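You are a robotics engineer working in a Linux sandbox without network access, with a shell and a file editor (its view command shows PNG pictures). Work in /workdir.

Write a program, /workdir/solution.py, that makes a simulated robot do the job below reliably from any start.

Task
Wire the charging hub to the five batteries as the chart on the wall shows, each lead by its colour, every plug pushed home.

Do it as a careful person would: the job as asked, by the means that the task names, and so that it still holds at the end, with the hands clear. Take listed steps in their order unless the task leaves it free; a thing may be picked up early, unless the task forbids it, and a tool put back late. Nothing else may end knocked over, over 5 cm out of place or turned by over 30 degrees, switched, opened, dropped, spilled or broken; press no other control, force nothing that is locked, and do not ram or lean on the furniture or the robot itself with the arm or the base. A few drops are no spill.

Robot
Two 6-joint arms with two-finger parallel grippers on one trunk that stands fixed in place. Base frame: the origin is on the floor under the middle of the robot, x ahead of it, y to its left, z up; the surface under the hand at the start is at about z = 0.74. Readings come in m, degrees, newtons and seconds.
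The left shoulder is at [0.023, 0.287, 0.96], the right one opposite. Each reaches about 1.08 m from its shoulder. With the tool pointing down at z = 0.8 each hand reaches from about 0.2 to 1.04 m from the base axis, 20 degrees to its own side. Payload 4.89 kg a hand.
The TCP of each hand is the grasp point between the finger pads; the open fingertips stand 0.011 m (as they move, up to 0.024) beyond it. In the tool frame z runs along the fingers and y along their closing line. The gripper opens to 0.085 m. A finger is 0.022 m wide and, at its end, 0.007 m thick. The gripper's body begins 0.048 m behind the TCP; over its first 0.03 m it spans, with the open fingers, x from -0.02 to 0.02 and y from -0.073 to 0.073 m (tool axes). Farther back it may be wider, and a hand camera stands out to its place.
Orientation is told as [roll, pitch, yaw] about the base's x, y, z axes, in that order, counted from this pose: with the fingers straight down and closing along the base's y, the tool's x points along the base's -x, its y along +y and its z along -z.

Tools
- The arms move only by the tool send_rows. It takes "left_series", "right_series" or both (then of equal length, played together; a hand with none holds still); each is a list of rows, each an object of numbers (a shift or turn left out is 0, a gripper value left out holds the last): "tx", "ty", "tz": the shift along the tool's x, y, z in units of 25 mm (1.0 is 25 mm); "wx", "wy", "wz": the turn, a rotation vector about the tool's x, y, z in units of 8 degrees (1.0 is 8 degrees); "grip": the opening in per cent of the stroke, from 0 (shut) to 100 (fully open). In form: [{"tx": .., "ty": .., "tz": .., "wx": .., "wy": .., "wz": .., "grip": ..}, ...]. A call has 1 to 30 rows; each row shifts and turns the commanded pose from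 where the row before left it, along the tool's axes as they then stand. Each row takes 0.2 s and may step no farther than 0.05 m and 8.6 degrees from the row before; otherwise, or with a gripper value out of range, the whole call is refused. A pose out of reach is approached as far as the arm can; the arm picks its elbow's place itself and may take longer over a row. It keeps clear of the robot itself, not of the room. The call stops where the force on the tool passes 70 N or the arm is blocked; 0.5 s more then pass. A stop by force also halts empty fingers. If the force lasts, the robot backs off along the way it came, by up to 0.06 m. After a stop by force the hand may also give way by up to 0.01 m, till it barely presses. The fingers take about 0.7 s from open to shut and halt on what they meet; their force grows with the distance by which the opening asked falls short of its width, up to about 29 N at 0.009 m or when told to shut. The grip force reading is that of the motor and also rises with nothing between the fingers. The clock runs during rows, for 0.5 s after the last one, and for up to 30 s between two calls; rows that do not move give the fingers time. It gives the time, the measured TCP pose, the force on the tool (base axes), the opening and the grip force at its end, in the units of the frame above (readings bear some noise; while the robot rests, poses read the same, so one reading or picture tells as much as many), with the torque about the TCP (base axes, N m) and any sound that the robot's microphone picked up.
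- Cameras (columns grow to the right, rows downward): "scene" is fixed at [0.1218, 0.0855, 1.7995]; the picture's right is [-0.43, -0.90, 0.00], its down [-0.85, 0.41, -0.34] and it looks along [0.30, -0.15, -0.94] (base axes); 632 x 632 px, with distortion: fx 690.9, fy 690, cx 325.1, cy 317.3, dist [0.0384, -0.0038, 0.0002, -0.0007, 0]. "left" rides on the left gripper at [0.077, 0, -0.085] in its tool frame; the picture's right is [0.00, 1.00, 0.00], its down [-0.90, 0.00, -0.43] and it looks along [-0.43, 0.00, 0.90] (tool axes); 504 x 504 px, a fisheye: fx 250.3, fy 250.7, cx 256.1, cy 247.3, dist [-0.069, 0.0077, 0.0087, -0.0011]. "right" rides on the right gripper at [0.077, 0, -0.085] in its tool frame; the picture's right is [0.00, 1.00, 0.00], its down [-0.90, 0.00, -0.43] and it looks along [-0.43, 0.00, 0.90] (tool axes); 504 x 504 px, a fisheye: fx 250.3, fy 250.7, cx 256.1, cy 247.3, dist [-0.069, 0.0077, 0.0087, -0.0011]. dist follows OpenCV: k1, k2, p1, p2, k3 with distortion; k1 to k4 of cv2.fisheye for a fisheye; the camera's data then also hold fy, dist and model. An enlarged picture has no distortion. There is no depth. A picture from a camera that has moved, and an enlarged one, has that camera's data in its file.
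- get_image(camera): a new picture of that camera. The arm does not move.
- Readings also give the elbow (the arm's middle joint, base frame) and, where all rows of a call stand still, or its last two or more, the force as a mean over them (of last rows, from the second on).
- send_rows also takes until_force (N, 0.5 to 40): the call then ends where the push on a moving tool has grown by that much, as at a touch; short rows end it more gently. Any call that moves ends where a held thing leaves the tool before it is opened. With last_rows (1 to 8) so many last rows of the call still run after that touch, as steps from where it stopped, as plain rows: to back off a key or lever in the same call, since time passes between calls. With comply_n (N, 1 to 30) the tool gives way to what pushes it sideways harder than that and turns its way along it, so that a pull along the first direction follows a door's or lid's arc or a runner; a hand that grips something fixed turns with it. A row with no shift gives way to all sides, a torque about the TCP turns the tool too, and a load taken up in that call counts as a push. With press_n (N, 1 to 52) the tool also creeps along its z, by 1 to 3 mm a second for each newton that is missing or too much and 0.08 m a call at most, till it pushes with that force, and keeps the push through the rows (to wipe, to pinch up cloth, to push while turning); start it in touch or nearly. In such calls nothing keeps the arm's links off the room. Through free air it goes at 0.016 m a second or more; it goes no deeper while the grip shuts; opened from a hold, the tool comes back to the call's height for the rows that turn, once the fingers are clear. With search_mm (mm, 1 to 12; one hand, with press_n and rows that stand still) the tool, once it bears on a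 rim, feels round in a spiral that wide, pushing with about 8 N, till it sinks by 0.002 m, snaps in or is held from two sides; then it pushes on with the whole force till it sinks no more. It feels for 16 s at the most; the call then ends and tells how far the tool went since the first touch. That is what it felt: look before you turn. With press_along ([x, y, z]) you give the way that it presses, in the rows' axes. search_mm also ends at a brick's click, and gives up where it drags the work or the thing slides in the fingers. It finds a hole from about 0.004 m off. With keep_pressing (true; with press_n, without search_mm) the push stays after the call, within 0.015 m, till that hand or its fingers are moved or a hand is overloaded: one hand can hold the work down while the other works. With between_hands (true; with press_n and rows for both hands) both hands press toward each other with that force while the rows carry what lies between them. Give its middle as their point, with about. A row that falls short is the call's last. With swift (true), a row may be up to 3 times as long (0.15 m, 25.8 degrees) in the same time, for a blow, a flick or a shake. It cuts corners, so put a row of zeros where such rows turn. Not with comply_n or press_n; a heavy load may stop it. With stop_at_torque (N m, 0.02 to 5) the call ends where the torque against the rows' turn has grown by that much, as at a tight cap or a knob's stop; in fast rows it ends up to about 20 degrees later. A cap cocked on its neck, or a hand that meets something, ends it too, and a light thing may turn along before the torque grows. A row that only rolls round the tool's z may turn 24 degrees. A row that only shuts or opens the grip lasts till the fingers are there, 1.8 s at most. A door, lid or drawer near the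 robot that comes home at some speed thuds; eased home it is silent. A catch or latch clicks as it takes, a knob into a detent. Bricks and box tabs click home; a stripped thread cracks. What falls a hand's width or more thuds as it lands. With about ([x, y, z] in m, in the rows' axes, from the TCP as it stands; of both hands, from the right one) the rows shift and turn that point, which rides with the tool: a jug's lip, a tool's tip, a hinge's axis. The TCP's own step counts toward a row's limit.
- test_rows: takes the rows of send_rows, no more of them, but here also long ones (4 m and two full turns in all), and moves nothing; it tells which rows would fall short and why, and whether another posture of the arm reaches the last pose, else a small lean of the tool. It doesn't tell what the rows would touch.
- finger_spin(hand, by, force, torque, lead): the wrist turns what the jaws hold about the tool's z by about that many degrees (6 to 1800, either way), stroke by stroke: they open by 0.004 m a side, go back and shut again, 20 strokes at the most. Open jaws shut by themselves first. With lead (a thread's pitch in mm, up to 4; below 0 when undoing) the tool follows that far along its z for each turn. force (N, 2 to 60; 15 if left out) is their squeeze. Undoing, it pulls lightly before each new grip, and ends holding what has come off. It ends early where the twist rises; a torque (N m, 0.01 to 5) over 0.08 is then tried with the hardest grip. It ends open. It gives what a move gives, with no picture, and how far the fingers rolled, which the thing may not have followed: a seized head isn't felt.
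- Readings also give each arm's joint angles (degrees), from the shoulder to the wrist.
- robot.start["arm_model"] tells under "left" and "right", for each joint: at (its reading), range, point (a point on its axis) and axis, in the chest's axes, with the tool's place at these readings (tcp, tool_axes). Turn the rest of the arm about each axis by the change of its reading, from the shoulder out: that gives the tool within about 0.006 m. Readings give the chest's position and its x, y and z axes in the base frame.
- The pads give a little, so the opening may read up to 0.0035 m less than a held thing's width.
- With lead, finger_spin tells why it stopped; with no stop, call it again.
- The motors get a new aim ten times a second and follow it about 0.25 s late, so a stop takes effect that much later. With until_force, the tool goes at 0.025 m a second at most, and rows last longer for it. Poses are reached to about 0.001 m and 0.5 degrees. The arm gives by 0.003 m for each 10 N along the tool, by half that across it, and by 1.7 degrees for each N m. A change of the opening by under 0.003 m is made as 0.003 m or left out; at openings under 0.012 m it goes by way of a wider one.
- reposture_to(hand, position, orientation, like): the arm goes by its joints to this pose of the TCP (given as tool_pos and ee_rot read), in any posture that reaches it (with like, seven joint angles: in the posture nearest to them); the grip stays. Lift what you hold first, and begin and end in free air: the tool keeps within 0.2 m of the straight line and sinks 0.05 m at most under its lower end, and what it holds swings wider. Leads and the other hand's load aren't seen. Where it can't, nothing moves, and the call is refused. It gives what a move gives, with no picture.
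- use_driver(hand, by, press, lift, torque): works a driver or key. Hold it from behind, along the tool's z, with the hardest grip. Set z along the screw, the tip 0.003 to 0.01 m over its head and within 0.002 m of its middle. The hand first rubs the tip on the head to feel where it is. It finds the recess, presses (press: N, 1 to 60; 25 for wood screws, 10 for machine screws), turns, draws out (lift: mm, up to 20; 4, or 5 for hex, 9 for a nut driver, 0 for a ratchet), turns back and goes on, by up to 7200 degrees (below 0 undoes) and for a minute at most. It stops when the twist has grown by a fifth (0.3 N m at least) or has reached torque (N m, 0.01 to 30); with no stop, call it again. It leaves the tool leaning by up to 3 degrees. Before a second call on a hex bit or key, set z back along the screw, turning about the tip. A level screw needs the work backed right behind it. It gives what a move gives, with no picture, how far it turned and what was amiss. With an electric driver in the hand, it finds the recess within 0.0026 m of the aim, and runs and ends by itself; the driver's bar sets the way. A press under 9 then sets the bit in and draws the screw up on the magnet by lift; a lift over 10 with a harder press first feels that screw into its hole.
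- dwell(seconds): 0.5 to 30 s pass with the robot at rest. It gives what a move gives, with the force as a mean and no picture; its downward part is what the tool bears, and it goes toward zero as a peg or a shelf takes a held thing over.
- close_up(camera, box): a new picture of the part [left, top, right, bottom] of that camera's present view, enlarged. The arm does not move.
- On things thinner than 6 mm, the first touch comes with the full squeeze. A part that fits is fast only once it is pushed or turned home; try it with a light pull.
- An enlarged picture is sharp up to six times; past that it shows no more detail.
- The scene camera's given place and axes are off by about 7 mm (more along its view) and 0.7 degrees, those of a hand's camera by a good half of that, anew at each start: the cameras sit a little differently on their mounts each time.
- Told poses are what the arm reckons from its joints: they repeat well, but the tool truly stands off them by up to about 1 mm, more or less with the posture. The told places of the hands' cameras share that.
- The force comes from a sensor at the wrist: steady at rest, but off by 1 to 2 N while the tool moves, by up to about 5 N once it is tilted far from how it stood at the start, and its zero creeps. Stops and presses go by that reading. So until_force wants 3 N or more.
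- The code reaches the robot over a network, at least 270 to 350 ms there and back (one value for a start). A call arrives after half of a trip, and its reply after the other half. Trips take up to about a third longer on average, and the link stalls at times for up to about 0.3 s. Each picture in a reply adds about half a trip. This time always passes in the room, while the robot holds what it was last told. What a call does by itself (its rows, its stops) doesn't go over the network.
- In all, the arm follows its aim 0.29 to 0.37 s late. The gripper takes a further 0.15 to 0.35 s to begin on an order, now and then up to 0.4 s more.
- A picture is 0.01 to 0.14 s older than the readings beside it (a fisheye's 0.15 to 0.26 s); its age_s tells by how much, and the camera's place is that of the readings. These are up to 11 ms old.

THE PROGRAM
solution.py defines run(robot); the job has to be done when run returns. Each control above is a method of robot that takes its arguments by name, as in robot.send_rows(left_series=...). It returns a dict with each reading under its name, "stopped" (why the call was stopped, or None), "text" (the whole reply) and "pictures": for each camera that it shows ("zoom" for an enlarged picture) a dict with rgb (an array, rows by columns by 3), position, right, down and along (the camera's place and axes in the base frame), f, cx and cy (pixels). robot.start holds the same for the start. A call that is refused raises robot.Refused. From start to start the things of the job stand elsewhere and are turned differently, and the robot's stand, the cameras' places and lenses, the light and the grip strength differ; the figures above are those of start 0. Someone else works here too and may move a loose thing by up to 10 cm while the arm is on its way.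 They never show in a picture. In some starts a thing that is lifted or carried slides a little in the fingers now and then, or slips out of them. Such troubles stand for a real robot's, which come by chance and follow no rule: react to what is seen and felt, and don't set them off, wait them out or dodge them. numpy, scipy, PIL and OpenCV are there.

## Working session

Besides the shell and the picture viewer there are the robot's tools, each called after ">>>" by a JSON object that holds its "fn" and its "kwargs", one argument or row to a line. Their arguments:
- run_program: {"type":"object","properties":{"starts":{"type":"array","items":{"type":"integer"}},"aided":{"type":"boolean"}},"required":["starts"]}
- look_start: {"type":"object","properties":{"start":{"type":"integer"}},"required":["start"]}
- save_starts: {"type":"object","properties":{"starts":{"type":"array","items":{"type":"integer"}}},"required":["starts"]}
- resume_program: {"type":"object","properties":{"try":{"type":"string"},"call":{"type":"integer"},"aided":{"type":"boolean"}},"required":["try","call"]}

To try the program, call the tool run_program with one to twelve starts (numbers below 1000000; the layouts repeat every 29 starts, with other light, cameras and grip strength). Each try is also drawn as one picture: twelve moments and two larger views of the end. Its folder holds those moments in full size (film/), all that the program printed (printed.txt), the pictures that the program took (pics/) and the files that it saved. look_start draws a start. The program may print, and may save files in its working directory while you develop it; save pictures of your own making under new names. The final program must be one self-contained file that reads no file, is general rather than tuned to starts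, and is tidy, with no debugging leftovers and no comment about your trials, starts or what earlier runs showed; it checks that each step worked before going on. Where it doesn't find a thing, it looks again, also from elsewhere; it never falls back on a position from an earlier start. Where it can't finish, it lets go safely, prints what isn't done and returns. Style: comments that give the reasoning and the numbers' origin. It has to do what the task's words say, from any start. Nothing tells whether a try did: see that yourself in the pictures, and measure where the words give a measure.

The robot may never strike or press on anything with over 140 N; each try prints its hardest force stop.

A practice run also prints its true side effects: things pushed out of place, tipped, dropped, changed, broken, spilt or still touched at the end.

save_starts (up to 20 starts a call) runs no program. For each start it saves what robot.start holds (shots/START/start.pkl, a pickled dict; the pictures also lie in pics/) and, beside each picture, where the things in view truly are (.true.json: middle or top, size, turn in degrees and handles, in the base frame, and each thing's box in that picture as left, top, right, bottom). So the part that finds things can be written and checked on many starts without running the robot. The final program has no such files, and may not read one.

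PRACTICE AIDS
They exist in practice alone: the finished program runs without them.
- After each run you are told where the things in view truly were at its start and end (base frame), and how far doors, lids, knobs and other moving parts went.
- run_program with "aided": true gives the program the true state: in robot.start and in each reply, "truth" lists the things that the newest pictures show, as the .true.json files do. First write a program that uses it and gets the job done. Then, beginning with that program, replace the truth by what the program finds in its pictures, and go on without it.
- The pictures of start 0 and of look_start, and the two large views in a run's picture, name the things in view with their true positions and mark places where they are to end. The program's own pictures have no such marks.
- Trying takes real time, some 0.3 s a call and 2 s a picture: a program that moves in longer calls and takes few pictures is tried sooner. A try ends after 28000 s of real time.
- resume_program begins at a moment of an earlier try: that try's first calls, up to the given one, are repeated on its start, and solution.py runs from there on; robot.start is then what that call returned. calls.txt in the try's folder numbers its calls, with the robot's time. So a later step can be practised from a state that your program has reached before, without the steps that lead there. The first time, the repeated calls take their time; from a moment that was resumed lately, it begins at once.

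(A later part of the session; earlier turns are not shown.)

```bash
cd /workdir; cat dev/f.sh; ls runs | tail -15; . dev/f.sh; f 049_start143 200 420 | cut -c1-220 | head -220
```

```text
f () 
{ 
    sed -E 's/ +/ /g; s/0000//g; s/\[ /[/g; s/true yaw/ty/' runs/$1/log.txt | awk -v a=$2 -v b=$3 '{n=($1=="[call")?$2:$1} n>=a && n<=b' | cut -c1-${4:-175} | grep -v " port \[\|survey\|next_lead"
}
046_start10
047_start97
048_start97
049_start119
049_start124
049_start125
049_start126
049_start127
049_start129
049_start133
049_start134
049_start137
049_start139
049_start141
049_start143
 202 377.0 touch_down -> -0.0005 left <[280.7 303.3 766.9] [87.3 10. 0. ]>
 203 378.6 light -> 0.0180 asked 0.0182 force 0.
 204 380.3 close -> 0.0176 25.5000 z 2.4000
 207 384.6 loose v050_examine <orange small [249.3 -240.7 744.5] a[-90.8 -0.4 -0.3]> 0.8800 err [0.4 -0.7 0.5] ty -91. tilt 90 (0.7400, 0.7490)
 210 391.6 touch_down -> -0.0003 right <[252.1 -234.8 765.9] [-90.8 -7.2 0. ]>
 211 393.2 light -> 0.0140 asked 0.0140 force 0.
 212 394.9 close -> 0.0136 25.3000 z 1.6000
 213 400.3 joint True <[382.4 -32.1 865.7] [-0.3 4.4 -1.7]> [-0.3 -0.6 -0.2] 0.0176 <[381.5 -368.3 865. ] [-0. -3.5 0.3]> [0.2 0.2 -0.1] 0.0136
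 213 400.3 pick_up -> ((left, <orange wide [5.9 -0.1 -22.2] a[0.3 -4.7 1.5]>, <orange wide [277. 309.5 744.5] a[87.3 0.6 1.6]>), (right, <orange small [5.2 -0. -21.3] a[0. 3.4
 213 400.3 plug_in left <orange wide [5.9 -0.1 -22.2] a[0.3 -4.7 1.5]>
 215 403.6 carry -> True <[400.5 -32.1 798.7] [-0.2 4.7 -1.6]>
 216 403.6 fit v051_measure_hold <orange wide [404.9 -29.5 776.1] a[0.7 -3.5 -0.6]> 0.7900 moved [-0.5 0.6 -0.5] err [0.4 0.5 0.1] ty 0. tilt 89 (0.7710, 0.7820)
 217 405.7 True tip [-6.1 -0.3 0.6] [-0.7 8. -0.8] F [-0.1 0.1 -0.1] 0.0176
 218 407.0 True tip [-3.3 0.6 -0.5] [-0.7 8. -0.7] F [-0.4 -0.6 0.3] 0.0176
 219 410.6 12 False tip [5.3 0.3 -0.9] [-0.7 8.3 -1.2] F [-0.4 -0.9 0.6] 0.0176
 [call 220 t 414.9] ['heard: snap']
 220 414.9 31 False tip [12.9 0.3 -1.9] [-0.7 8.5 -2.2] F [-26.6 1. 3.4] 0.0176
 221 416.2 True tip [13. 0.3 -1.9] [-0.5 8.6 -2.2] F [-0.8 -0.5 -0.8] 0.0172
 223 419.4 plug_in -> True
 223 419.4 plug_in right <orange small [5.2 -0. -21.3] a[0. 3.4 -0.3]>
 226 423.5 carry -> True <[404. -319.5 796.7] [-0.2 -3.4 0.3]>
 227 423.5 fit v052_measure_hold <orange small [409.1 -320.7 775.2] a[-0. -1.2 -0.4]> 0.8300 moved [-0.2 -0.1 -0.5] err [1.1 0.3 -0.8] ty 0. tilt 90 (0.7710, 0.7800)
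 228 425.5 True tip [-6.4 -0.2 -0.5] [-0. -2.4 0.6] F [0.4 0. 0. ] 0.0132
 229 426.8 True tip [-3. 0.8 0.5] [-0.1 -2.4 0.5] F [0.2 0. -0.3] 0.0132
 230 429.7 12 False tip [2.9 0.4 -0.1] [-0.1 -2.2 0.5] F [-1. -0.3 -0.8] 0.0132
 [call 231 t 433.9] ['heard: snap']
 231 433.9 31 False tip [9.6 0.3 -1.3] [-0.2 -2.5 -0.9] F [-27.9 -1.9 2.7] 0.0132
 232 435.1 True tip [9.5 0.2 -1.4] [-0.2 -2.4 -0.9] F [-0.2 0.1 -3. ] 0.0132
 234 438.4 plug_in -> True
 237 440.6 move_aside <blue small [220. -354.4 746. ] a[-90. 0. -0.]>
 240 447.6 loose v055_examine <blue small [219.6 -356. 744.4] a[-89.6 -0.3 0.7]> 0.7900 err [0.5 0. 0.4] ty -89. tilt 90 (0.7400, 0.7490)
 243 456.7 touch_down -> 0.0003 right <[222.8 -348.9 768.3] [-114.6 0. 30. ]>
 [call 244 t 459.0] STOPPED stopped in row 1 (right hand): the held thing left the tool; the commanded pose is now the measured one
 244 459.0 light -> 0.0140 asked 0.0130 force 1.9000
 246 462.3 move_aside -> False
 246 462.3 drag_out <blue small [220. -354.4 746. ] a[-90. 0. -0.]>
 246 462.3 drag_out -> False
 246 462.3 tow <blue small [220. -354.4 746. ] a[-90. 0. -0.]>
 247 464.1 MOVE FAILED make_room right <[226.5 -448.9 865.6] [-114.8 0. 30. ]> <[226.5 -618.4 865.2] [-114.7 0.1 30. ]> [0.6 1. -0.2]
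 248 464.1 NO REACH left <[245.5 -278.4 768. ] [-150. 0. 0.]> (row 4, 5, 6, 7, 8 (row 4: the arm would meet the other arm; short by 0.064 m and 11.0 degrees; no clear posture 
 249 465.8 MOVE FAILED make_room right <[226.2 -449.2 865.4] [-114.7 0.1 30.1]> <[226.5 -607.4 865.6] [-114.8 0. 30. ]> [0.4 1. 0.3]
 250 465.8 NO REACH left <[234.6 -267.4 768. ] [-120. 0. 0.]> (row 4, 5, 6, 7 (row 4: the arm would meet the other arm; short by 0.064 m and 11.0 degrees; no clear posture rea
 251 467.4 MOVE FAILED make_room right <[226.2 -449.2 865.4] [-114.7 0.1 30.1]> <[226.2 -604.6 865.4] [-114.7 0.1 30.1]> [0.3 1.2 0. ]
 252 467.4 NO REACH left <[244. -264.6 768. ] [-146. 0. 0.]> (row 4, 5, 6, 7, 8 (row 4: the arm would meet the other arm; short by 0.057 m and 10.0 degrees; no clear posture r
 253 469.0 MOVE FAILED make_room right <[226.2 -449.2 865.4] [-114.7 0.1 30.1]> <[226.2 -594.4 865.4] [-114.7 0.1 30.1]> [0.3 1.2 0. ]
 254 469.0 NO REACH left <[232.3 -254.4 768. ] [-116. 0. 0.]> (row 4, 5, 6, 7 (row 4: the arm would meet the other arm; short by 0.057 m and 10.0 degrees; another posture of t
 255 470.7 MOVE FAILED make_room right <[226.2 -449.2 865.4] [-114.7 0.1 30.1]> <[226.2 -603.4 865.4] [-114.7 0.1 30.1]> [0.5 1. 0.2]
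 256 470.7 NO REACH left <[219.6 -263.4 768. ] [-90. 0. 0.]> (row 4, 5, 6 (row 4: the arm would meet the other arm; short by 0.064 m and 11.0 degrees; no clear posture reaches
 257 472.3 MOVE FAILED make_room right <[226.2 -449.2 865.4] [-114.7 0.1 30.1]> <[226.2 -573.4 865.4] [-114.7 0.1 30.1]> [0.4 0.9 0.1]
 258 472.3 NO REACH left <[219.6 -233.4 768. ] [-90. 0. 0.]> (row 4, 5, 6 (row 4: the arm would meet the other arm; short by 0.064 m and 11.0 degrees; another posture of the a
 259 474.0 MOVE FAILED make_room right <[226.2 -449.2 865.4] [-114.7 0.1 30.1]> <[226.2 -591.5 865.4] [-114.7 0.1 30.1]> [0.2 1.1 0. ]
 260 474.0 NO REACH left <[217.1 -251.5 768. ] [-86. 0. 0.]> (row 4, 5, 6 (row 4: the arm would meet the other arm; short by 0.057 m and 10.0 degrees; another posture of the a
 261 475.6 MOVE FAILED make_room right <[226.2 -449.2 865.4] [-114.7 0.1 30.1]> <[226.2 -533.4 865.4] [-114.7 0.1 30.1]> [0.4 1.1 0.2]
 262 475.6 NO REACH left <[219.6 -193.4 768. ] [-90. 0. 0.]> (row 4, 5, 6 (row 4: the arm would meet the other arm; short by 0.064 m and 11.0 degrees; another posture of the a
 262 475.6 tow -> False
 262 475.6 pick_up (<blue wide [218.2 192.9 746. ] a[93. 0. 0.]>)
 265 480.5 loose v056_examine <blue wide [218.2 191.2 744.5] a[87.9 0. -0.1]> 0.8900 err [0.2 0.7 0.5] ty 88. tilt 90 (0.7400, 0.7490)
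 268 487.1 touch_down -> -0.0004 left <[218. 185.2 764. ] [87.9 0. 0. ]>
 269 488.7 light -> 0.0172 asked 0.0170 force 0.
 270 490.4 close -> 0.0168 24.7000 z -0.1000
 271 492.3 pick_up -> ((left, <blue wide [6. 0. -19.4] a[-0. -0. -0.2]>, <blue wide [218.2 191.2 744.5] a[87.9 0. -0.1]>))
 271 492.3 plug_in left <blue wide [6. 0. -19.4] a[-0. -0. -0.2]>
 273 497.1 carry -> True <[399.5 83.6 796. ] [0.1 0. 0.2]>
 274 497.1 fit v057_measure_hold <blue wide [404.3 83.2 777.1] a[0.7 0.1 -0.5]> 0.6200 moved [-1.2 0.7 -0. ] err [-0.2 0.2 0.1] ty 1. tilt 90 (0.7720, 0.7810)
 275 499.2 True tip [-6.5 -0.8 0.5] [-0.4 0. 0.7] F [-0.5 -0.9 -0.5] 0.0172
 276 500.5 True tip [-2.5 0.1 -0.6] [-0.4 0. 0.7] F [-0.5 -1.5 -0.4] 0.0172
 277 503.7 12 False tip [4.9 -0.1 -0.5] [-0.4 0. 0.2] F [-1.1 -0.4 -0.7] 0.0172
 [call 278 t 507.9] ['heard: snap']
 278 507.9 31 False tip [12.2 0.1 -2. ] [-0.6 -0.2 -1.1] F [-28.8 -0.5 2.3] 0.0168
 279 509.2 True tip [12.3 0.2 -1.9] [-0.7 -0.2 -1. ] F [1.7 0. -1.1] 0.0168
 281 512.5 plug_in -> True
 285 514.0 fit v060_check_port <green small [424.1 -208.9 775.5] a[-0.1 0. -0. ]> 0. moved [0. 0. 0.] err [-2.9 0.1 -0.5] ty 0. tilt 90 (0.7710, 0.7810)
 285 514.0 fit v060_check_port <green small [424.5 -212.5 775.5] a[13.9 0. 0. ]> 0. moved [0. 0. 0.] err [-2.4 -4. -0.5] ty 0. tilt 90 (0.7710, 0.7810)
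 285 514.0 fit v060_check_port <green small [424.5 -205.2 775.5] a[-14.1 0. -0. ]> 0. moved [0. 0. 0.] err [-2.4 4.3 -0.5] ty 0. tilt 90 (0.7710, 0.7810)
 285 514.0 fit v060_check_port <green small [425.8 -215.9 775.5] a[27.9 0. 0. ]> 0. moved [0. 0. 0.] err [-1. -7.8 -0.5] ty 0. tilt 90 (0.7710, 0.7810)
 285 514.0 fit v060_check_port <green small [425.8 -201.8 775.5] a[-28.1 0. -0. ]> 0. moved [0. 0. 0.] err [-0.9 8.1 -0.5] ty 0. tilt 90 (0.7710, 0.7810)
 286 514.0 fit v061_check_port <red small [423.9 -264.9 775.5] a[-0.1 0. -0. ]> 0. moved [0. 0. 0.] err [-3.1 0.1 0.5] ty 0. tilt 91 (0.7700, 0.7810)
 286 514.0 fit v061_check_port <red small [424.4 -268.5 775.5] a[13.9 0. 0. ]> 0. moved [0. 0. 0.] err [-2.6 -4. 0.5] ty 0. tilt 91 (0.7700, 0.7810)
 286 514.0 fit v061_check_port <red small [424.4 -261.2 775.5] a[-14.1 0. -0. ]> 0. moved [0. 0. 0.] err [-2.6 4.3 0.5] ty 0. tilt 91 (0.7700, 0.7810)
 286 514.0 fit v061_check_port <red small [425.7 -271.9 775.5] a[27.9 0. 0. ]> 0. moved [0. 0. 0.] err [-1.1 -7.8 0.5] ty 0. tilt 91 (0.7700, 0.7810)
 286 514.0 fit v061_check_port <red small [425.7 -257.8 775.5] a[-28.1 0. -0. ]> 0. moved [0. 0. 0.] err [-1.1 8.1 0.5] ty 0. tilt 91 (0.7700, 0.7810)
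 287 514.0 fit v062_check_port <orange small [423.8 -320.9 775.5] a[-0.1 0. -0. ]> 0. moved [0. 0. 0.] err [-3.2 0.1 -0.5] ty 0. tilt 90 (0.7710, 0.7810)
 287 514.0 fit v062_check_port <orange small [424.2 -324.5 775.5] a[13.9 0. 0. ]> 0. moved [0. 0. 0.] err [-2.7 -4. -0.5] ty 0. tilt 90 (0.7710, 0.7810)
 287 514.0 fit v062_check_port <orange small [424.2 -317.2 775.5] a[-14.1 0. -0. ]> 0. moved [0. 0. 0.] err [-2.7 4.3 -0.5] ty 0. tilt 90 (0.7710, 0.7810)
 287 514.0 fit v062_check_port <orange small [425.5 -327.9 775.5] a[27.9 0. 0. ]> 0. moved [0. 0. 0.] err [-1.3 -7.8 -0.5] ty 0. tilt 90 (0.7710, 0.7810)
 287 514.0 fit v062_check_port <orange small [425.6 -313.8 775.5] a[-28.1 0. -0. ]> 0. moved [0. 0. 0.] err [-1.2 8.1 -0.5] ty 0. tilt 90 (0.7710, 0.7810)
 288 514.0 fit v063_check_port <yellow small [423.6 -376.9 775.5] a[-0.1 0. -0. ]> 0. moved [0. 0. 0.] err [-3.4 0.1 -0.5] ty 0. tilt 90 (0.7710, 0.7810)
 288 514.0 fit v063_check_port <yellow small [424.1 -380.5 775.5] a[13.9 0. 0. ]> 0. moved [0. 0. 0.] err [-2.9 -4. -0.5] ty 0. tilt 90 (0.7710, 0.7810)
 288 514.0 fit v063_check_port <yellow small [424.1 -373.2 775.5] a[-14.1 0. -0. ]> 0. moved [0. 0. 0.] err [-2.8 4.3 -0.5] ty 0. tilt 90 (0.7710, 0.7810)
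 288 514.0 fit v063_check_port <yellow small [425.4 -383.9 775.5] a[27.9 0. 0. ]> 0. moved [0. 0. 0.] err [-1.4 -7.8 -0.5] ty 0. tilt 90 (0.7710, 0.7810)
 288 514.0 fit v063_check_port <yellow small [425.4 -369.8 775.5] a[-28.1 0. -0. ]> 0. moved [0. 0. 0.] err [-1.4 8.1 -0.5] ty 0. tilt 90 (0.7710, 0.7810)
 288 514.0 move_aside <blue small [221.3 -367.1 746. ] a[-90. 0. -0.]>
 288 514.0 move_aside -> False
 288 514.0 drag_out <blue small [221.3 -367.1 746. ] a[-90. 0. -0.]>
 288 514.0 drag_out -> False
 288 514.0 tow <blue small [221.3 -367.1 746. ] a[-90. 0. -0.]>
 288 514.0 tow -> False
 288 514.0 pick_up (<blue small [221.3 -367.1 746. ] a[-90. 0. -0.]>)
 288 514.0 pick_up -> ()
 291 521.7 move_aside <blue small [221.3 -367.1 746. ] a[-90. 0. -0.]>
 291 521.7 move_aside -> False
 291 521.7 drag_out <blue small [221.3 -367.1 746. ] a[-90. 0. -0.]>
 291 521.7 drag_out -> False
 291 521.7 tow <blue small [221.3 -367.1 746. ] a[-90. 0. -0.]>
 291 521.7 tow -> False
 291 521.7 pick_up (<blue small [221.3 -367.1 746. ] a[-90. 0. -0.]>)
 291 521.7 pick_up -> ()
 294 525.0 tow <blue small [221. -367.1 746. ] a[-93. 0. -0.]>
 294 525.0 tow -> False
 294 525.0 drag_out <blue small [221. -367.1 746. ] a[-93. 0. -0.]>
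 294 525.0 drag_out -> False
 294 525.0 move_aside <blue small [221. -367.1 746. ] a[-93. 0. -0.]>
 294 525.0 move_aside -> False
 294 525.0 pick_up (<blue small [221. -367.1 746. ] a[-93. 0. -0.]>)
 294 525.0 pick_up -> ()
 297 528.4 move_aside <blue small [221. -367. 746.] a[-93. 0. -0.]>
 297 528.4 move_aside -> False
 297 528.4 drag_out <blue small [221. -367. 746.] a[-93. 0. -0.]>
 297 528.4 drag_out -> False
 297 528.4 tow <blue small [221. -367. 746.] a[-93. 0. -0.]>
 297 528.4 tow -> False
 297 528.4 pick_up (<blue small [221. -367. 746.] a[-93. 0. -0.]>)
 297 528.4 pick_up -> ()
 300 531.7 move_aside <blue small [221.3 -367.1 746. ] a[-90. 0. -0.]>
 300 531.7 move_aside -> False
 300 531.7 drag_out <blue small [221.3 -367.1 746. ] a[-90. 0. -0.]>
 300 531.7 drag_out -> False
 300 531.7 tow <blue small [221.3 -367.1 746. ] a[-90. 0. -0.]>
 301 535.1 MOVE FAILED make_room right <[228.9 -447.6 867.7] [-112.2 0.2 29.4]> <[228.9 -607.8 867.7] [-112.2 0.2 29.4]> [0.1 0.8 -0.2]
 302 535.1 NO REACH left <[276.5 -267.8 768. ] [-154. 0. 0.]> (row 4, 5, 6, 7, 8 (row 4: the arm would meet the other arm; short by 0.052 m and 11.0 degrees; no clear posture 
 303 536.6 MOVE FAILED make_room right <[228.9 -447.6 867.7] [-112.2 0.2 29.4]> <[228.9 -584.4 867.7] [-112.2 0.2 29.4]> [0.3 0.7 -0.2]
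 304 536.6 NO REACH left <[256.1 -244.4 768. ] [-124. 0. 0.]> (row 4, 5, 6, 7 (row 4: the arm would meet the other arm; short by 0.052 m and 11.0 degrees; another posture of t
 305 538.2 MOVE FAILED make_room right <[228.9 -447.6 867.7] [-112.2 0.2 29.4]> <[228.9 -590.3 867.7] [-112.2 0.2 29.4]> [0.3 0.6 -0.1]
 306 538.2 NO REACH left <[312.5 -250.3 768. ] [-154. 0. 0.]> (row 4, 5, 6, 7, 8 (row 4: the arm would meet the other arm; short by 0.052 m and 11.0 degrees; another posture o
 307 539.8 MOVE FAILED make_room right <[228.9 -447.6 867.7] [-112.2 0.2 29.4]> <[228.9 -551.2 867.7] [-112.2 0.2 29.4]> [0.2 0.6 -0.5]
 308 539.8 NO REACH left <[278.5 -211.2 768. ] [-124. 0. 0.]> (row 4, 5, 6 (row 4: the arm would meet the other arm; short by 0.052 m and 11.0 degrees; another posture of the 
 309 541.5 MOVE FAILED make_room right <[228.9 -447.6 867.7] [-112.2 0.2 29.4]> <[228.9 -574.3 867.7] [-112.2 0.2 29.4]> [0.1 0.6 -0.2]
 310 541.5 NO REACH left <[226.8 -234.3 768. ] [-94. 0. 0.]> (row 4, 5, 6 (row 4: the arm would meet the other arm; short by 0.052 m and 11.0 degrees; another posture of the a
 311 543.1 MOVE FAILED make_room right <[228.9 -447.6 867.7] [-112.2 0.2 29.4]> <[228.9 -534.4 867.7] [-112.2 0.2 29.4]> [0.2 0.6 -0.3]
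 312 543.1 NO REACH left <[229.6 -194.4 768. ] [-94. 0. 0.]> (row 4, 5, 6 (row 4: the arm would meet the other arm; short by 0.052 m and 11.0 degrees; another posture of the a
 312 543.1 tow -> False
 312 543.1 pick_up (<blue small [221.3 -367.1 746. ] a[-90. 0. -0.]>)
 312 543.1 pick_up -> ()
 315 544.9 pick_up (<yellow small [320.4 -92.8 746. ] a[-96. 0. -0.]>)
 319 552.3 pick_up -> ()
 323 557.0 fit v077_check_port <green small [428.4 -209.5 776. ] a[0.1 -1.6 0.1]> 0.8300 moved [4.3 -0.6 0.5] err [1.4 -0.5 0. ] ty 0. tilt 90 (0.7710, 0.7810)
 324 557.0 fit v078_check_port <red small [428.3 -265.3 775.5] a[0.2 1.8 1. ]> 0.8200 moved [4.4 -0.3 0.2] err [1.3 -0.3 0.5] ty 0. tilt 91 (0.7700, 0.7810)
 325 557.0 fit v079_check_port <orange small [428.2 -320.9 775.5] a[0.3 1.1 -1.2]> 0.7700 moved [4.4 0.1 -0.3] err [1.2 0.1 -0.4] ty 0. tilt 90 (0.7710, 0.7810)
 326 557.0 fit v080_check_port <yellow small [428.2 -376.9 775.5] a[-0.2 0.8 0.3]> 0.8800 moved [4.6 -0. 0.1] err [1.2 0.1 -0.5] ty 0. tilt 90 (0.7710, 0.7810)
 326 557.0 move_aside <blue small [221. -366.1 746. ] a[-90. 0. -0.]>
 326 557.0 move_aside -> False
 326 557.0 drag_out <blue small [221. -366.1 746. ] a[-90. 0. -0.]>
 326 557.0 drag_out -> False
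 326 557.0 tow <blue small [221. -366.1 746. ] a[-90. 0. -0.]>
 328 563.8 NO REACH left <[221. -233.1 768. ] [-90. 0. 0.]> (row 4, 5, 6 (row 4: the arm would meet the other arm; short by 0.078 m and 14.0 degrees; no clear posture reaches 
 329 563.8 NO REACH left <[221. -193.1 768. ] [-90. 0. 0.]> (row 4, 5, 6 (row 4: the arm would meet the other arm; short by 0.078 m and 14.0 degrees; another posture of the ar
 330 563.8 NO REACH left <[221. -221.1 768. ] [-90. 0. 0.]> (row 4, 5, 6 (row 4: the arm would meet the other arm; short by 0.064 m and 11.0 degrees; no clear posture reaches 
 331 563.8 NO REACH left <[221. -181.1 768. ] [-90. 0. 0.]> (row 4, 5, 6 (row 4: the arm would meet the other arm; short by 0.064 m and 11.0 degrees; another posture of the ar
 332 563.8 NO REACH left <[221.8 -173.6 768. ] [-94. 0. 0.]> (row 4, 5 (row 4: the arm would meet the other arm; short by 0.034 m and 7.0 degrees; another posture of the arm r
 332 563.8 tow -> False
 332 563.8 pick_up (<blue small [221. -366.1 746. ] a[-90. 0. -0.]>)
 332 563.8 pick_up -> ()
 335 568.2 tow <blue small [220.8 -366.2 746. ] a[-90. 0. -0.]>
 337 571.9 NO REACH left <[220.8 -233.2 768. ] [-90. 0. 0.]> (row 4, 5, 6 (row 4: the arm would meet the other arm; short by 0.078 m and 14.0 degrees; no clear posture reaches
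 338 571.9 NO REACH left <[220.8 -193.2 768. ] [-90. 0. 0.]> (row 4, 5, 6 (row 4: the arm would meet the other arm; short by 0.078 m and 14.0 degrees; another posture of the a
 345 584.8 touch_down -> 0.0002 right <[263.1 -59.9 764. ] [66. 0. 0.]>
 346 587.1 close -> 0.0024 25.7000 z 0.4000
 350 594.0 tow -> True
 353 597.2 pick_up (<blue small [219.7 -337.7 746. ] a[-90. 0. -0.]>)
 356 603.6 loose v086_examine <blue small [219. -339.2 744.4] a[-90.7 -0.3 0.4]> 0.8700 err [1.1 -0.2 0.4] ty -90. tilt 90 (0.7400, 0.7490)
 359 610.0 touch_down -> -0.0005 right <[222.6 -326.2 768.5] [-90.7 -8. 27. ]>
 360 611.5 light -> 0.0144 asked 0.0141 force 0.1000
 361 613.1 close -> 0.0136 25.9000 z 4.1000
 362 615.0 pick_up -> ((right, <blue small [1.4 0. -27.5] a[-0.1 3.8 -26.4]>, <blue small [219. -339.2 744.4] a[-90.7 -0.3 0.4]>))
 362 615.0 plug_in right <blue small [1.4 0. -27.5] a[-0.1 3.8 -26.4]>
 365 621.1 carry -> True <[396.2 -151.2 795.5] [-0.1 -3.8 26.4]>
 366 621.1 fit v087_measure_hold <blue small [410. -153.3 770.7] a[0.6 1. -0.3]> 0.8400 moved [0.2 0.3 -0.3] err [1. -0.3 -0.3] ty 1. tilt 90 (0.7660, 0.7760)
 367 623.1 True tip [-5.6 0.5 -0.1] [-0.7 -5.1 26.7] F [1.9 -3.2 0.6] 0.0136
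 368 624.4 True tip [-3. -0.2 -0.1] [-0.7 -5.1 26.7] F [1.9 -2.4 0. ] 0.0136
 369 627.3 12 False tip [2.2 -0.2 -0.1] [-0.6 -5. 26.5] F [1.7 -2.7 0.1] 0.0132
 [call 370 t 631.5] ['heard: snap']
 370 631.5 31 False tip [11. 0.2 -1.3] [-0.6 -5.2 25.4] F [-24. -0.5 3.9] 0.0132
 371 632.8 True tip [11. 0.3 -1.2] [-0.6 -5.1 25.4] F [0.7 -2.3 0.5] 0.0132
 373 636.5 plug_in -> True
 373 636.5 inspect
 376 640.9 fit v088_check_port <red wide [427.2 121.4 777. ] a[-1.1 -1.7 3.2]> 0.8800 moved [4.2 -0.6 1.3] err [0.7 0.4 1. ] ty 0. tilt 90 (0.7710, 0.7810)
 377 640.9 fit v089_check_port <blue wide [427.1 83.7 776.7] a[-0.1 0.7 2.4]> 0.5900 moved [4. -0. 0.7] err [0.6 0.7 0.7] ty 0. tilt 91 (0.7710, 0.7810)
 377 640.9 fit v089_check_port <blue wide [427. 83.6 776.8] a[0.1 0.8 1.8]> 0.6100 moved [3.8 -1. 0.7] err [0.5 0.6 0.8] ty 0. tilt 91 (0.7710, 0.7810)
 378 640.9 fit v090_check_port <yellow wide [427.3 45.5 776.8] a[0.2 0.1 2. ]> 0.9000 moved [4.1 -0.1 0.7] err [0.8 0.5 0.7] ty 0. tilt 90 (0.7710, 0.7810)
 379 640.9 fit v091_check_port <green wide [427.4 7.7 776.9] a[0.6 -0.5 2.5]> 0.9100 moved [4.2 0.1 1. ] err [0.9 0.6 0.9] ty 0. tilt 90 (0.7710, 0.7810)
 380 640.9 fit v092_check_port <orange wide [427.6 -30.3 776.7] a[0.6 1.8 1.3]> 0.8600 moved [4.3 0.1 0.5] err [0.1 0.6 0.7] ty 0. tilt 90 (0.7710, 0.7810)
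 381 640.9 fit v093_check_port <blue small [428.3 -152.8 775.3] a[-0.6 -1.1 0.2]> 0.8300 moved [4.1 0. -0.1] err [1.3 0.3 -0.7] ty 0. tilt 90 (0.7710, 0.7810)
 382 640.9 fit v094_check_port <green small [427.9 -208.8 775.4] a[0.3 0.9 -0.6]> 0.8100 moved [3.8 0.1 -0.3] err [0.9 0.2 -0.6] ty 0. tilt 90 (0.7710, 0.7810)
 383 640.9 fit v095_check_port <red small [427.6 -264.9 775.5] a[-0.3 0.7 0.9]> 0.8900 moved [3.7 -0.1 0.2] err [0.6 0.1 -0.6] ty 0. tilt 91 (0.7700, 0.7810)
 384 640.9 fit v096_check_port <orange small [427.7 -320.7 775.4] a[-0.3 -1.1 -0.3]> 0.8200 moved [4. 0.1 -0.1] err [0.7 0.3 -0.5] ty 0. tilt 90 (0.7710, 0.7810)
 385 640.9 fit v097_check_port <yellow small [427.7 -377.1 774.9] a[-0.6 0.4 -0.4]> 0.8400 moved [4.1 -0.3 -0.7] err [0.7 -0.1 -1. ] ty 0. tilt 90 (0.7710, 0.7810)
 385 640.9 inspect -> True
```

```bash
cd /workdir; cat dev/src/p1_base.py
```

```text
"""Wire the charging hub to the five batteries as the chart on the wall shows.

The hands first find both rows of ports, which also calibrates their cameras,
and read the chart.  Then the program loops: it looks over the bench, picks the
lead that is best done next and frees its plugs if need be.  Each hand grips one
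of them, measures how it sits in the fingers and pushes it home.  At the end a
close look at all ports shows whether a plug has to be pushed in again.

Lengths are in metres, angles in degrees, forces in newtons.  Sizes of hub,
batteries and plugs are measured from enlarged pictures; sizes of the gripper
come from the robot's description.
"""
from collections import Counter, namedtuple
from dataclasses import dataclass, replace
from functools import lru_cache
from itertools import combinations, islice, permutations, product
from operator import itemgetter

import cv2
import numpy as np
from scipy.optimize import least_squares
from scipy.spatial.transform import Rotation

X, Y, Z = np.eye(3)

# --- The robot ---------------------------------------------------------------
ROW_KEYS = ("tx", "ty", "tz", "wx", "wy", "wz")
ROW_SHIFT, ROW_TURN = 0.025, 8.0    # units of a row
MAX_ROWS = 30
STROKE = 0.0853                     # opening at grip 100
FINGERTIP = 0.024                   # nearly shut fingers end this far beyond the TCP
PAD_HALF_WIDTH, PAD_THICKNESS = 0.011, 0.007
CAMERA_PLACE = np.array([0.077, 0.0, -0.085])
WRIST_DISTANCE = 0.24               # from the TCP back to the wrist's joints
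TRUNK_FRONT, TRUNK_TOP = 0.158, 0.808   # x and z, where test_rows begins to refuse
# The nearly shut gripper, as felt by touch: height above the fingertips, how far
# it stands out there beyond a pad's face, and its half width along the tool's x.
GRIPPER_OUTLINE = ((0.0, 0.020, 0.039, 0.051, 0.072, 0.090),
                   (0.007, 0.015, 0.020, 0.032, 0.046, 0.055),
                   (0.011, 0.0145, 0.0145, 0.0145, 0.0175, 0.020))
FINGERS_DOWN = np.diag([-1.0, 1.0, -1.0])

# --- The things --------------------------------------------------------------
BENCH_GUESS = 0.74                  # as told; corrected once the ports are found
PORT_HEIGHT = 0.036                 # of every port's middle above the bench
WALL_DISTANCE = 0.16                # behind the ports
BENCH_DEPTH = 0.26                  # before them
BODY_LENGTH, BODY_THICKNESS, BODY_ROUNDING = 0.030, 0.009, 0.002    # of both kinds of plug
SLEEVE_LENGTH, SLEEVE_RADII = 0.010, (0.0037, 0.0025)
BLADE_THICKNESS = 0.004
CORD_LENGTH, CORD_RADIUS = 0.5, 0.00175

# A kind of plug, with the station that takes it.  The station is a box (length
# along the row, depth, height); a port is a frame round a hole, each given as
# (width, height), and shades are the grey levels of face, frame and hole.
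Kind = namedtuple("Kind", "name hand width blade max_tilt labels pitch box frame hole shades")
WIDE = Kind("wide", "left", 0.017, 0.009, 10.0, "12345", 0.038, (0.220, 0.050, 0.062),
            (0.0143, 0.0070), (0.0130, 0.0057), (45, 100, 25))
SMALL = Kind("small", "right", 0.013, 0.006, 13.0, "ABCDE", 0.056, (0.266, 0.042, 0.084),
             (0.0110, 0.0055), (0.0097, 0.0042), (110, 75, 15))
KINDS = (WIDE, SMALL)

# Colours as log(R/G) + i log(B/G), counted from the bench's own colour, so that
# a camera's exposure and colour cast drop out.  GREY is anything colourless.
COLOURS = {"red": 0.74 + 0.08j, "orange": 0.49 - 0.42j, "yellow": 0.09 - 0.88j,
           "green": -0.55 - 0.28j, "blue": -0.44 + 0.61j}
GREY = -0.10 + 0.13j

# --- The way of working ------------------------------------------------------
GRIP_PLACE = 0.021      # pads' middle behind the body's front: 6 mm of room at the port
GRIP_PLAY = 0.003       # on either side of a plug before the fingers shut
OVER_CORD = 0.004       # fingertips this high above the bench pass over a cord
TRAVEL_HEIGHT = 0.125   # TCP above the bench: fingertips 17 mm above the batteries
NEAR_FACE = 0.065       # an upright hand can't grip a plug that lies nearer to the ports
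NEAR_TRUNK = 0.05       # or to the trunk
HANDS_APART = 0.34      # along y, so that wrists and cameras can't meet at any yaw
TOUCH = 4.0             # the least force that the wrist tells from its noise, and a bit
MAX_TRIES = 24          # steps for one plug: a few ways of freeing it, and second tries


class GiveUp(Exception):
    """Something that the whole job needs could not be found."""


# --- Geometry ----------------------------------------------------------------
def unit(vector):
    return vector / max(np.linalg.norm(vector), 1e-9)


def turned(yaw, tilt=0.0, lean=0.0):
    """Axes (as columns) that head along yaw, rolled by tilt, nose up by lean."""
    return Rotation.from_euler("ZXY", [yaw, tilt, -lean], degrees=True).as_matrix()


def angles_of(axes, near_yaw=0.0):
    """The inverse of turned(), with the yaw taken within 180 of near_yaw."""
    yaw, tilt, pitch = Rotation.from_matrix(axes).as_euler("ZXY", degrees=True)
    return np.array([near_yaw + (yaw - near_yaw + 180) % 360 - 180, tilt, -pitch])


def heading_of(way):
    return np.degrees(np.arctan2(way[1], way[0]))


def plane_grid(size, resolution):
    """Coordinates of the pixels of a centred picture: to the right, downward."""
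    counts = np.round(np.array(size) / resolution / 2).astype(int)
    return np.meshgrid(*(np.arange(-n, n + 1) * resolution for n in counts))


class Pose:
    """A place of the TCP with the tool's yaw, tilt and lean.

    Yaw is where a held plug points, with the camera behind it.  Lean tips the
    top of the tool back toward the camera, tilt tips it to the right.
    """

    def __init__(self, position, angles=(0.0, 0.0, 0.0)):
        self.position = np.array(position, float)
        self.angles = np.array(angles, float)
        self.axes = turned(*self.angles) @ FINGERS_DOWN

    def shifted(self, shift):
        return Pose(self.position + shift, self.angles)

    def at_height(self, z):
        return self.shifted((z - self.position[2]) * Z)

    def toward(self, other, share):
        return Pose(self.position + share * (other.position - self.position),
                    self.angles + share * (other.angles - self.angles))

    def point(self, local):
        return self.position + np.asarray(local) @ self.axes.T

    def gap(self, other):
        """A distance between poses, with a degree counted as a millimetre."""
        return (np.linalg.norm(self.position - other.position)
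                + 0.001 * np.linalg.norm(self.angles - other.angles))


ORIGIN = Pose((0.0, 0.0, 0.0))


def looking_at(target, distance, yaw, slant, tilt=0.0):
    """The pose whose camera sees the target at this slant from straight down.

    The target comes to lie 21 degrees off the tool's z: near the middle of the
    picture, and clear of the fingertips, which begin at 31.
    """
    pose = Pose(target, (yaw, tilt, slant - 21.0))
    sight = np.array([-np.sin(np.radians(21.0)), 0.0, np.cos(np.radians(21.0))])
    return pose.shifted(-pose.axes @ (CAMERA_PLACE + distance * sight))


# --- Pictures ----------------------------------------------------------------
class View:
    """A picture with its camera, put right by the error of the camera's mount."""

    def __init__(self, picture, mount_error, bench_chroma=0j):
        self.picture, self.rgb, self.bench_chroma = picture, picture["rgb"], bench_chroma
        told = np.array([picture["right"], picture["down"], picture["along"]])
        self.origin = picture["position"] + mount_error[:3] @ told
        self.axes = Rotation.from_rotvec(mount_error[3:]).as_matrix().T @ told
        self.focal = np.array([picture["f"], picture.get("fy", picture["f"])])
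        self.centre = np.array([picture["cx"], picture["cy"]])

    def project(self, points):
        local = (np.asarray(points) - self.origin) @ self.axes.T
        across, along = local[..., :2], local[..., 2:]
        if self.picture.get("model") == "fisheye":
            radius = np.maximum(np.linalg.norm(across, axis=-1, keepdims=True), 1e-9)
            angle = np.arctan2(radius, along)
            bent = angle * np.polyval([*self.picture["dist"][::-1], 1.0], angle ** 2)
            return across * bent / radius * self.focal + self.centre
        return across / np.maximum(along, 1e-6) * self.focal + self.centre

    def pixel_size(self, point):
        return np.linalg.norm(point - self.origin) / self.focal[0]

    def onto_plane(self, point, axis, level):
        """Where the line of sight through a point meets the plane axis . p = level."""
        sight = point - self.origin
        return self.origin + sight * (level - self.origin @ axis) / (sight @ axis)

    def rectify(self, centre, right, down, size, resolution):
        """The picture as if it were painted on a plane and seen square on."""
        a, b = plane_grid(size, resolution)
        pixels = self.project(centre + a[..., None] * right + b[..., None] * down)
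        return cv2.remap(self.rgb, pixels.astype(np.float32), None, cv2.INTER_LINEAR)


def chroma(rgb):
    log = np.log(rgb.astype(np.float32) + 8)    # the 8 tames the noise of dark parts
    return log[..., 0] - log[..., 1] + 1j * (log[..., 2] - log[..., 1])


def colour_strengths(rgb, bench_chroma):
    """For each lead colour a picture that is about 1 on it and 0 elsewhere."""
    tint = chroma(rgb) - bench_chroma
    references = np.array(list(COLOURS.values()), np.complex64)[:, None, None]
    nearest = (tint * np.conj(references / abs(references))).real.argmax(0)
    strength = np.minimum((tint / references).real, ((tint - GREY) / (references - GREY)).real)
    return {colour: np.where(nearest == i, strength[i].clip(0), 0).astype(np.float32)
            for i, colour in enumerate(COLOURS)}


def best_match(scores):
    """The highest score and its place (right, down) from the middle, in pixels."""
    row, column = np.unravel_index(scores.argmax(), scores.shape)
    place = np.array([column, row], float)
    for axis, line, index in ((0, scores[row], column), (1, scores[:, column], row)):
        if 0 < index < len(line) - 1:
            before, peak, after = line[index - 1:index + 2]
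            place[axis] += 0.5 * (before - after) / min(before - 2 * peak + after, -1e-9)
    return float(scores[row, column]), place - (np.array(scores.shape[::-1]) - 1) / 2


# --- Arms --------------------------------------------------------------------
class Arm:
    """One arm with its gripper and camera.

    pose is what the arm last reported.  command is where it has been sent,
    which is what rows count from; the two differ while the tool presses.
    """

    def __init__(self, robot, name):
        self.robot, self.name = robot, name
        self.side = 1 if name == "left" else -1
        self.shoulder = np.add(robot.start["chest position"],
                               robot.start["arm_model"][name]["point"][0])
        self.mount_error = np.zeros(6)
        self.bench_chroma = 0j
        self.shut = False
        self.read(robot.start, 0.0)
        self.command = self.pose
        lens = robot.start["pictures"][name]
        self.lens_axes = np.array([lens["right"], lens["down"], lens["along"]]) @ self.pose.axes

    def read(self, reply, near_yaw):
        turn = Rotation.from_euler("xyz", reply[self.name + "_ee_rot"], degrees=True)
        self.pose = Pose(reply[self.name + "_tool_pos"], angles_of(turn.as_matrix(), near_yaw))
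        self.force = np.array(reply[self.name + "_contact_force"])
        self.opening = reply[self.name + "_gripper_width"]
        self.heard_snap = "snap" in reply.get("text", "")

    def follow(self, reply, poses):
        """Take in the reply to rows that led through the poses; true if it got there."""
        start, goal = self.command, poses[-1]
        self.read(reply, poses[len(poses) // 2].angles[0])
        miss, stopped = self.pose.position - goal.position, reply["stopped"]
        arrived = (np.linalg.norm(miss) < 0.008
                   and max(abs(self.pose.angles - goal.angles)) < 3 and not stopped)
        if stopped and "lies on the row's line" in stopped:     # as after a touch
            nearest = min([start, *poses], key=lambda pose: pose.gap(self.pose))
            line = unit(goal.position - start.position)
            self.command = nearest.shifted(line * (line @ (self.pose.position - nearest.position)))
        elif not stopped and np.linalg.norm(self.force) > max(3, 1000 * np.linalg.norm(miss)):
            self.command = goal     # it presses on something; the arm gives by 0.3 mm a newton
        elif arrived and goal.gap(self.pose) < 0.003:
            # Half of a small miss is the arm's scatter, half an error of this bookkeeping.
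            self.command = Pose(goal.position + miss / 2, (goal.angles + self.pose.angles) / 2)
        else:       # stopped, or out of reach: the robot counts on from where the tool is
            self.command = self.pose
        return arrived

    def rows(self, poses):
        rows = []
        for last, pose in zip([self.command, *poses], poses):
            shift = (pose.position - last.position) @ last.axes / ROW_SHIFT
            turn = Rotation.from_matrix(last.axes.T @ pose.axes).as_rotvec(degrees=True) / ROW_TURN
            rows.append(dict(zip(ROW_KEYS, map(float, (*shift, *turn)))))
        return rows

    def move(self, *path, **options):
        """Go through the poses; true if the arm got to the last one."""
        return move_together({self: path}, **options)

    def shift(self, way, **options):
        return self.move(self.command.shifted(way), **options)

    def relax(self):
        """Stop pressing on whatever the tool touches."""
        if np.linalg.norm(self.force) > TOUCH:
            self.move(self.pose)

    def open(self, opening):
        self.shut = False
        return self.move(self.command, opening=opening)

    def close(self, opening=0.0):
        self.shut = True
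        self.move(self.command, opening=opening)

    def holds(self, width):
        """Whether something at least about that wide keeps the shut fingers apart."""
        return self.shut and self.opening > width - 0.0015

    def has_room(self, pose):
        """Whether the wrist is neither too near its shoulder nor too far from it.

        The limits are those at which test_rows begins to refuse; this is only
        a quick filter, and can_reach has the last word.
        """
        wrist = pose.point([0.0, 0.0, -WRIST_DISTANCE])
        return 0.278 < np.hypot(*(wrist - self.shoulder)[:2]) < 0.74

    def can_reach(self, *path):
        rows = self.rows(in_steps({self: path}, 0.15, 30.0)[self])
        reply = self.robot.test_rows(**{self.name + "_series": rows})
        return not any("fall short" in key for key in reply)

    def look(self):
        picture = self.robot.get_image(camera=self.name)["pictures"][self.name]
        return View(picture, self.mount_error, self.bench_chroma)

    def zoom(self, point, radius):
        """An enlarged picture of all that lies within the radius of a point."""
        right, down, along = self.lens_axes @ self.pose.axes.T
        lens = dict(self.robot.start["pictures"][self.name], right=right, down=down,
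                    along=along, position=self.pose.point(CAMERA_PLACE))
        view = View(lens, self.mount_error)
        half = np.clip(radius / view.pixel_size(point), 42, 200)    # 42 px: six times
        middle = np.clip(view.project(point), half, view.rgb.shape[0] - half)
        box = [int(v) for v in (*(middle - half), *(middle + half))]
        picture = self.robot.close_up(camera=self.name, box=box)["pictures"]["zoom"]
        return View(picture, self.mount_error, self.bench_chroma)


def in_steps(paths, step, swing):
    """Each arm's path cut into poses that are a row apart, leg by leg in the same time."""
    steps = {arm: [] for arm in paths}
    for legs in zip(*(zip([arm.command, *path], path) for arm, path in paths.items())):
        count = 1 + int(max(max(np.linalg.norm(goal.position - start.position) / step,
                                np.linalg.norm(goal.angles - start.angles) / swing)
                            for start, goal in legs))
        for arm, (start, goal) in zip(paths, legs):
            steps[arm] += [start.toward(goal, (n + 1) / count) for n in range(count)]
    return steps


def move_together(paths, opening=None, step=0.045, **options):
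    """Lead one or both arms through their poses; true if they all got there."""
    steps = in_steps(paths, step, 7.0)
    for first in range(0, max(map(len, steps.values())), MAX_ROWS):
        part = {arm: poses[first:first + MAX_ROWS] for arm, poses in steps.items()}
        series = {arm.name + "_series": arm.rows(poses) for arm, poses in part.items()}
        if opening is not None:
            for rows in series.values():
                rows[0]["grip"] = float(np.clip(100 * opening / STROKE, 0, 100))
        reply = next(iter(steps)).robot.send_rows(**series, **options)
        if not all([arm.follow(reply, poses) for arm, poses in part.items()]):
            return False
    return True


def gripper_points(opening):
    """Points on the fingers, their links, the camera and the wrist, in the tool's axes."""
    heights = np.linspace(0, GRIPPER_OUTLINE[0][-1], 13)
    across = np.interp(heights, GRIPPER_OUTLINE[0], GRIPPER_OUTLINE[1]) + opening / 2
    along = np.interp(heights, GRIPPER_OUTLINE[0], GRIPPER_OUTLINE[2])
    fingers = [(i * x, j * y, FINGERTIP - h) for h, x, y in zip(heights, along, across)
               for i in (-1, 0, 1) for j in np.linspace(-1, 1, 9)]
    camera = [(x, y, -0.072) for x in (0.055, 0.085, 0.115) for y in (-0.022, 0.0, 0.022)]
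    rings = ((0.09, 0.045), (0.12, 0.045), (0.15, 0.05), (WRIST_DISTANCE, 0.09))
    wrist = [(radius * np.cos(phase), radius * np.sin(phase), -back)
             for back, radius in rings for phase in np.radians(range(0, 360, 30))]
    return np.array(fingers + camera + wrist)
```

```bash
cd /workdir; sed -E 's/ +/ /g; s/0000//g; s/\[ /[/g' runs/049_start143/log.txt | awk '{n=($1=="[call")?$2:$1} n>=234 && n<=326' | grep -v "check_port\|NO REACH\|make_room\|move_aside\|drag_out\| tow " | cut -c1-330; sed -n 240,325p runs/049_start143/calls.txt | cut -c1-160
```

```text
 234 438.4 plug_in -> True
 237 440.6 survey v054 real 912 bW(-224,193,93) bS(-222,-354,-90) 
 237 440.6 next_lead -> (<blue wide [218.2 192.9 746. ] a[93. 0. 0.]>, <blue small [220. -354.4 746. ] a[-90. 0. -0.]>)
 240 447.6 loose v055_examine <blue small [219.6 -356. 744.4] a[-89.6 -0.3 0.7]> 0.7900 err [0.5 0. 0.4] true yaw -89. tilt 90 (0.7400, 0.7490)
 243 456.7 touch_down -> 0.0003 right <[222.8 -348.9 768.3] [-114.6 0. 30. ]>
 [call 244 t 459.0] STOPPED stopped in row 1 (right hand): the held thing left the tool; the commanded pose is now the measured one
 244 459.0 light -> 0.0140 asked 0.0130 force 1.9000
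 262 475.6 pick_up (<blue wide [218.2 192.9 746. ] a[93. 0. 0.]>)
 265 480.5 loose v056_examine <blue wide [218.2 191.2 744.5] a[87.9 0. -0.1]> 0.8900 err [0.2 0.7 0.5] true yaw 88. tilt 90 (0.7400, 0.7490)
 268 487.1 touch_down -> -0.0004 left <[218. 185.2 764. ] [87.9 0. 0. ]>
 269 488.7 light -> 0.0172 asked 0.0170 force 0.
 270 490.4 close -> 0.0168 24.7000 z -0.1000
 271 492.3 pick_up -> ((left, <blue wide [6. 0. -19.4] a[-0. -0. -0.2]>, <blue wide [218.2 191.2 744.5] a[87.9 0. -0.1]>))
 271 492.3 plug_in left <blue wide [6. 0. -19.4] a[-0. -0. -0.2]>
 273 497.1 carry -> True <[399.5 83.6 796. ] [0.1 0. 0.2]>
 274 497.1 fit v057_measure_hold <blue wide [404.3 83.2 777.1] a[0.7 0.1 -0.5]> 0.6200 moved [-1.2 0.7 -0. ] err [-0.2 0.2 0.1] true yaw 1. tilt 90 (0.7720, 0.7810)
 274 497.1 port [0. 0.21 0.05]
 275 499.2 True tip [-6.5 -0.8 0.5] [-0.4 0. 0.7] F [-0.5 -0.9 -0.5] 0.0172
 276 500.5 True tip [-2.5 0.1 -0.6] [-0.4 0. 0.7] F [-0.5 -1.5 -0.4] 0.0172
 277 503.7 12 False tip [4.9 -0.1 -0.5] [-0.4 0. 0.2] F [-1.1 -0.4 -0.7] 0.0172
 [call 278 t 507.9] ['heard: snap']
 278 507.9 31 False tip [12.2 0.1 -2. ] [-0.6 -0.2 -1.1] F [-28.8 -0.5 2.3] 0.0168
 279 509.2 True tip [12.3 0.2 -1.9] [-0.7 -0.2 -1. ] F [1.7 0. -1.1] 0.0168
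 281 512.5 plug_in -> True
 288 514.0 survey v063 real 1051 bS(-221,-367,-90) MISSING
 288 514.0 next_lead -> (<blue small [221.3 -367.1 746. ] a[-90. 0. -0.]>)
 288 514.0 pick_up (<blue small [221.3 -367.1 746. ] a[-90. 0. -0.]>)
 288 514.0 pick_up -> ()
 291 521.7 survey v065 real 1059 bS(-221,-367,-90) MISSING
 291 521.7 next_lead -> (<blue small [221.3 -367.1 746. ] a[-90. 0. -0.]>)
 291 521.7 pick_up (<blue small [221.3 -367.1 746. ] a[-90. 0. -0.]>)
 291 521.7 pick_up -> ()
 294 525.0 survey v067 real 1068 bS(-221,-367,-93) MISSING
 294 525.0 next_lead -> (<blue small [221. -367.1 746. ] a[-93. 0. -0.]>)
 294 525.0 pick_up (<blue small [221. -367.1 746. ] a[-93. 0. -0.]>)
 294 525.0 pick_up -> ()
 297 528.4 survey v069 real 1075 bS(-221,-367,-93) MISSING
 297 528.4 next_lead -> (<blue small [221. -367. 746.] a[-93. 0. -0.]>)
 297 528.4 pick_up (<blue small [221. -367. 746.] a[-93. 0. -0.]>)
 297 528.4 pick_up -> ()
 300 531.7 survey v071 real 1084 bS(-221,-367,-90) MISSING
 300 531.7 next_lead -> (<blue small [221.3 -367.1 746. ] a[-90. 0. -0.]>)
 312 543.1 pick_up (<blue small [221.3 -367.1 746. ] a[-90. 0. -0.]>)
 312 543.1 pick_up -> ()
 315 544.9 survey v073 real 1103 yS(-122,-93,-96) bS(-221,-367,-90) MISSING
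 315 544.9 next_lead -> (<yellow small [320.4 -92.8 746. ] a[-96. 0. -0.]>)
 315 544.9 pick_up (<yellow small [320.4 -92.8 746. ] a[-96. 0. -0.]>)
 319 552.3 pick_up -> ()
 326 557.0 survey v080 real 1131 bS(-221,-366,-90) 
 326 557.0 next_lead -> (<blue small [221. -366.1 746. ] a[-90. 0. -0.]>)
240 447.9 s close_up
241 451.9 s test_rows
242 453.8 s send_rows
243 456.7 s send_rows
244 459.0 s send_rows
245 460.6 s send_rows
246 462.3 s send_rows
247 464.1 s send_rows
248 464.5 s test_rows
249 465.8 s send_rows
250 466.1 s test_rows
251 467.4 s send_rows
252 467.8 s test_rows
253 469.0 s send_rows
254 469.4 s test_rows
255 470.7 s send_rows
256 471.0 s test_rows
257 472.3 s send_rows
258 472.7 s test_rows
259 474.0 s send_rows
260 474.3 s test_rows
261 475.6 s send_rows
262 476.0 s test_rows
263 476.4 s test_rows
264 480.5 s send_rows
265 480.9 s close_up
266 482.0 s test_rows
267 483.8 s send_rows
268 487.1 s send_rows
269 488.7 s send_rows
270 490.4 s send_rows
271 492.3 s send_rows
272 492.6 s test_rows
273 497.1 s send_rows
274 497.5 s close_up
275 499.2 s send_rows
276 500.5 s send_rows
277 503.7 s send_rows
278 507.9 s send_rows
279 509.2 s send_rows
280 510.9 s send_rows
281 512.5 s send_rows
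282 514.0 s send_rows
283 514.3 s get_image
284 514.9 s get_image
285 515.8 s close_up
286 516.8 s close_up
287 517.8 s close_up
288 518.7 s close_up
289 521.7 s send_rows
290 522.1 s get_image
291 522.6 s get_image
292 525.0 s send_rows
293 525.4 s get_image
294 525.9 s get_image
295 528.4 s send_rows
296 528.8 s get_image
297 529.3 s get_image
298 531.7 s send_rows
299 532.0 s get_image
300 532.6 s get_image
301 535.1 s send_rows
302 535.4 s test_rows
303 536.6 s send_rows
304 537.0 s test_rows
305 538.2 s send_rows
306 538.6 s test_rows
307 539.8 s send_rows
308 540.2 s test_rows
309 541.5 s send_rows
310 541.8 s test_rows
311 543.1 s send_rows
312 543.4 s test_rows
313 544.9 s send_rows
314 545.2 s get_image
315 545.8 s get_image
316 548.5 s send_rows
317 548.9 s test_rows
318 552.3 s send_rows
319 552.7 s close_up
320 557.0 s send_rows
321 557.3 s get_image
322 557.9 s get_image
323 558.7 s close_up
324 559.5 s close_up
325 560.3 s close_up
```

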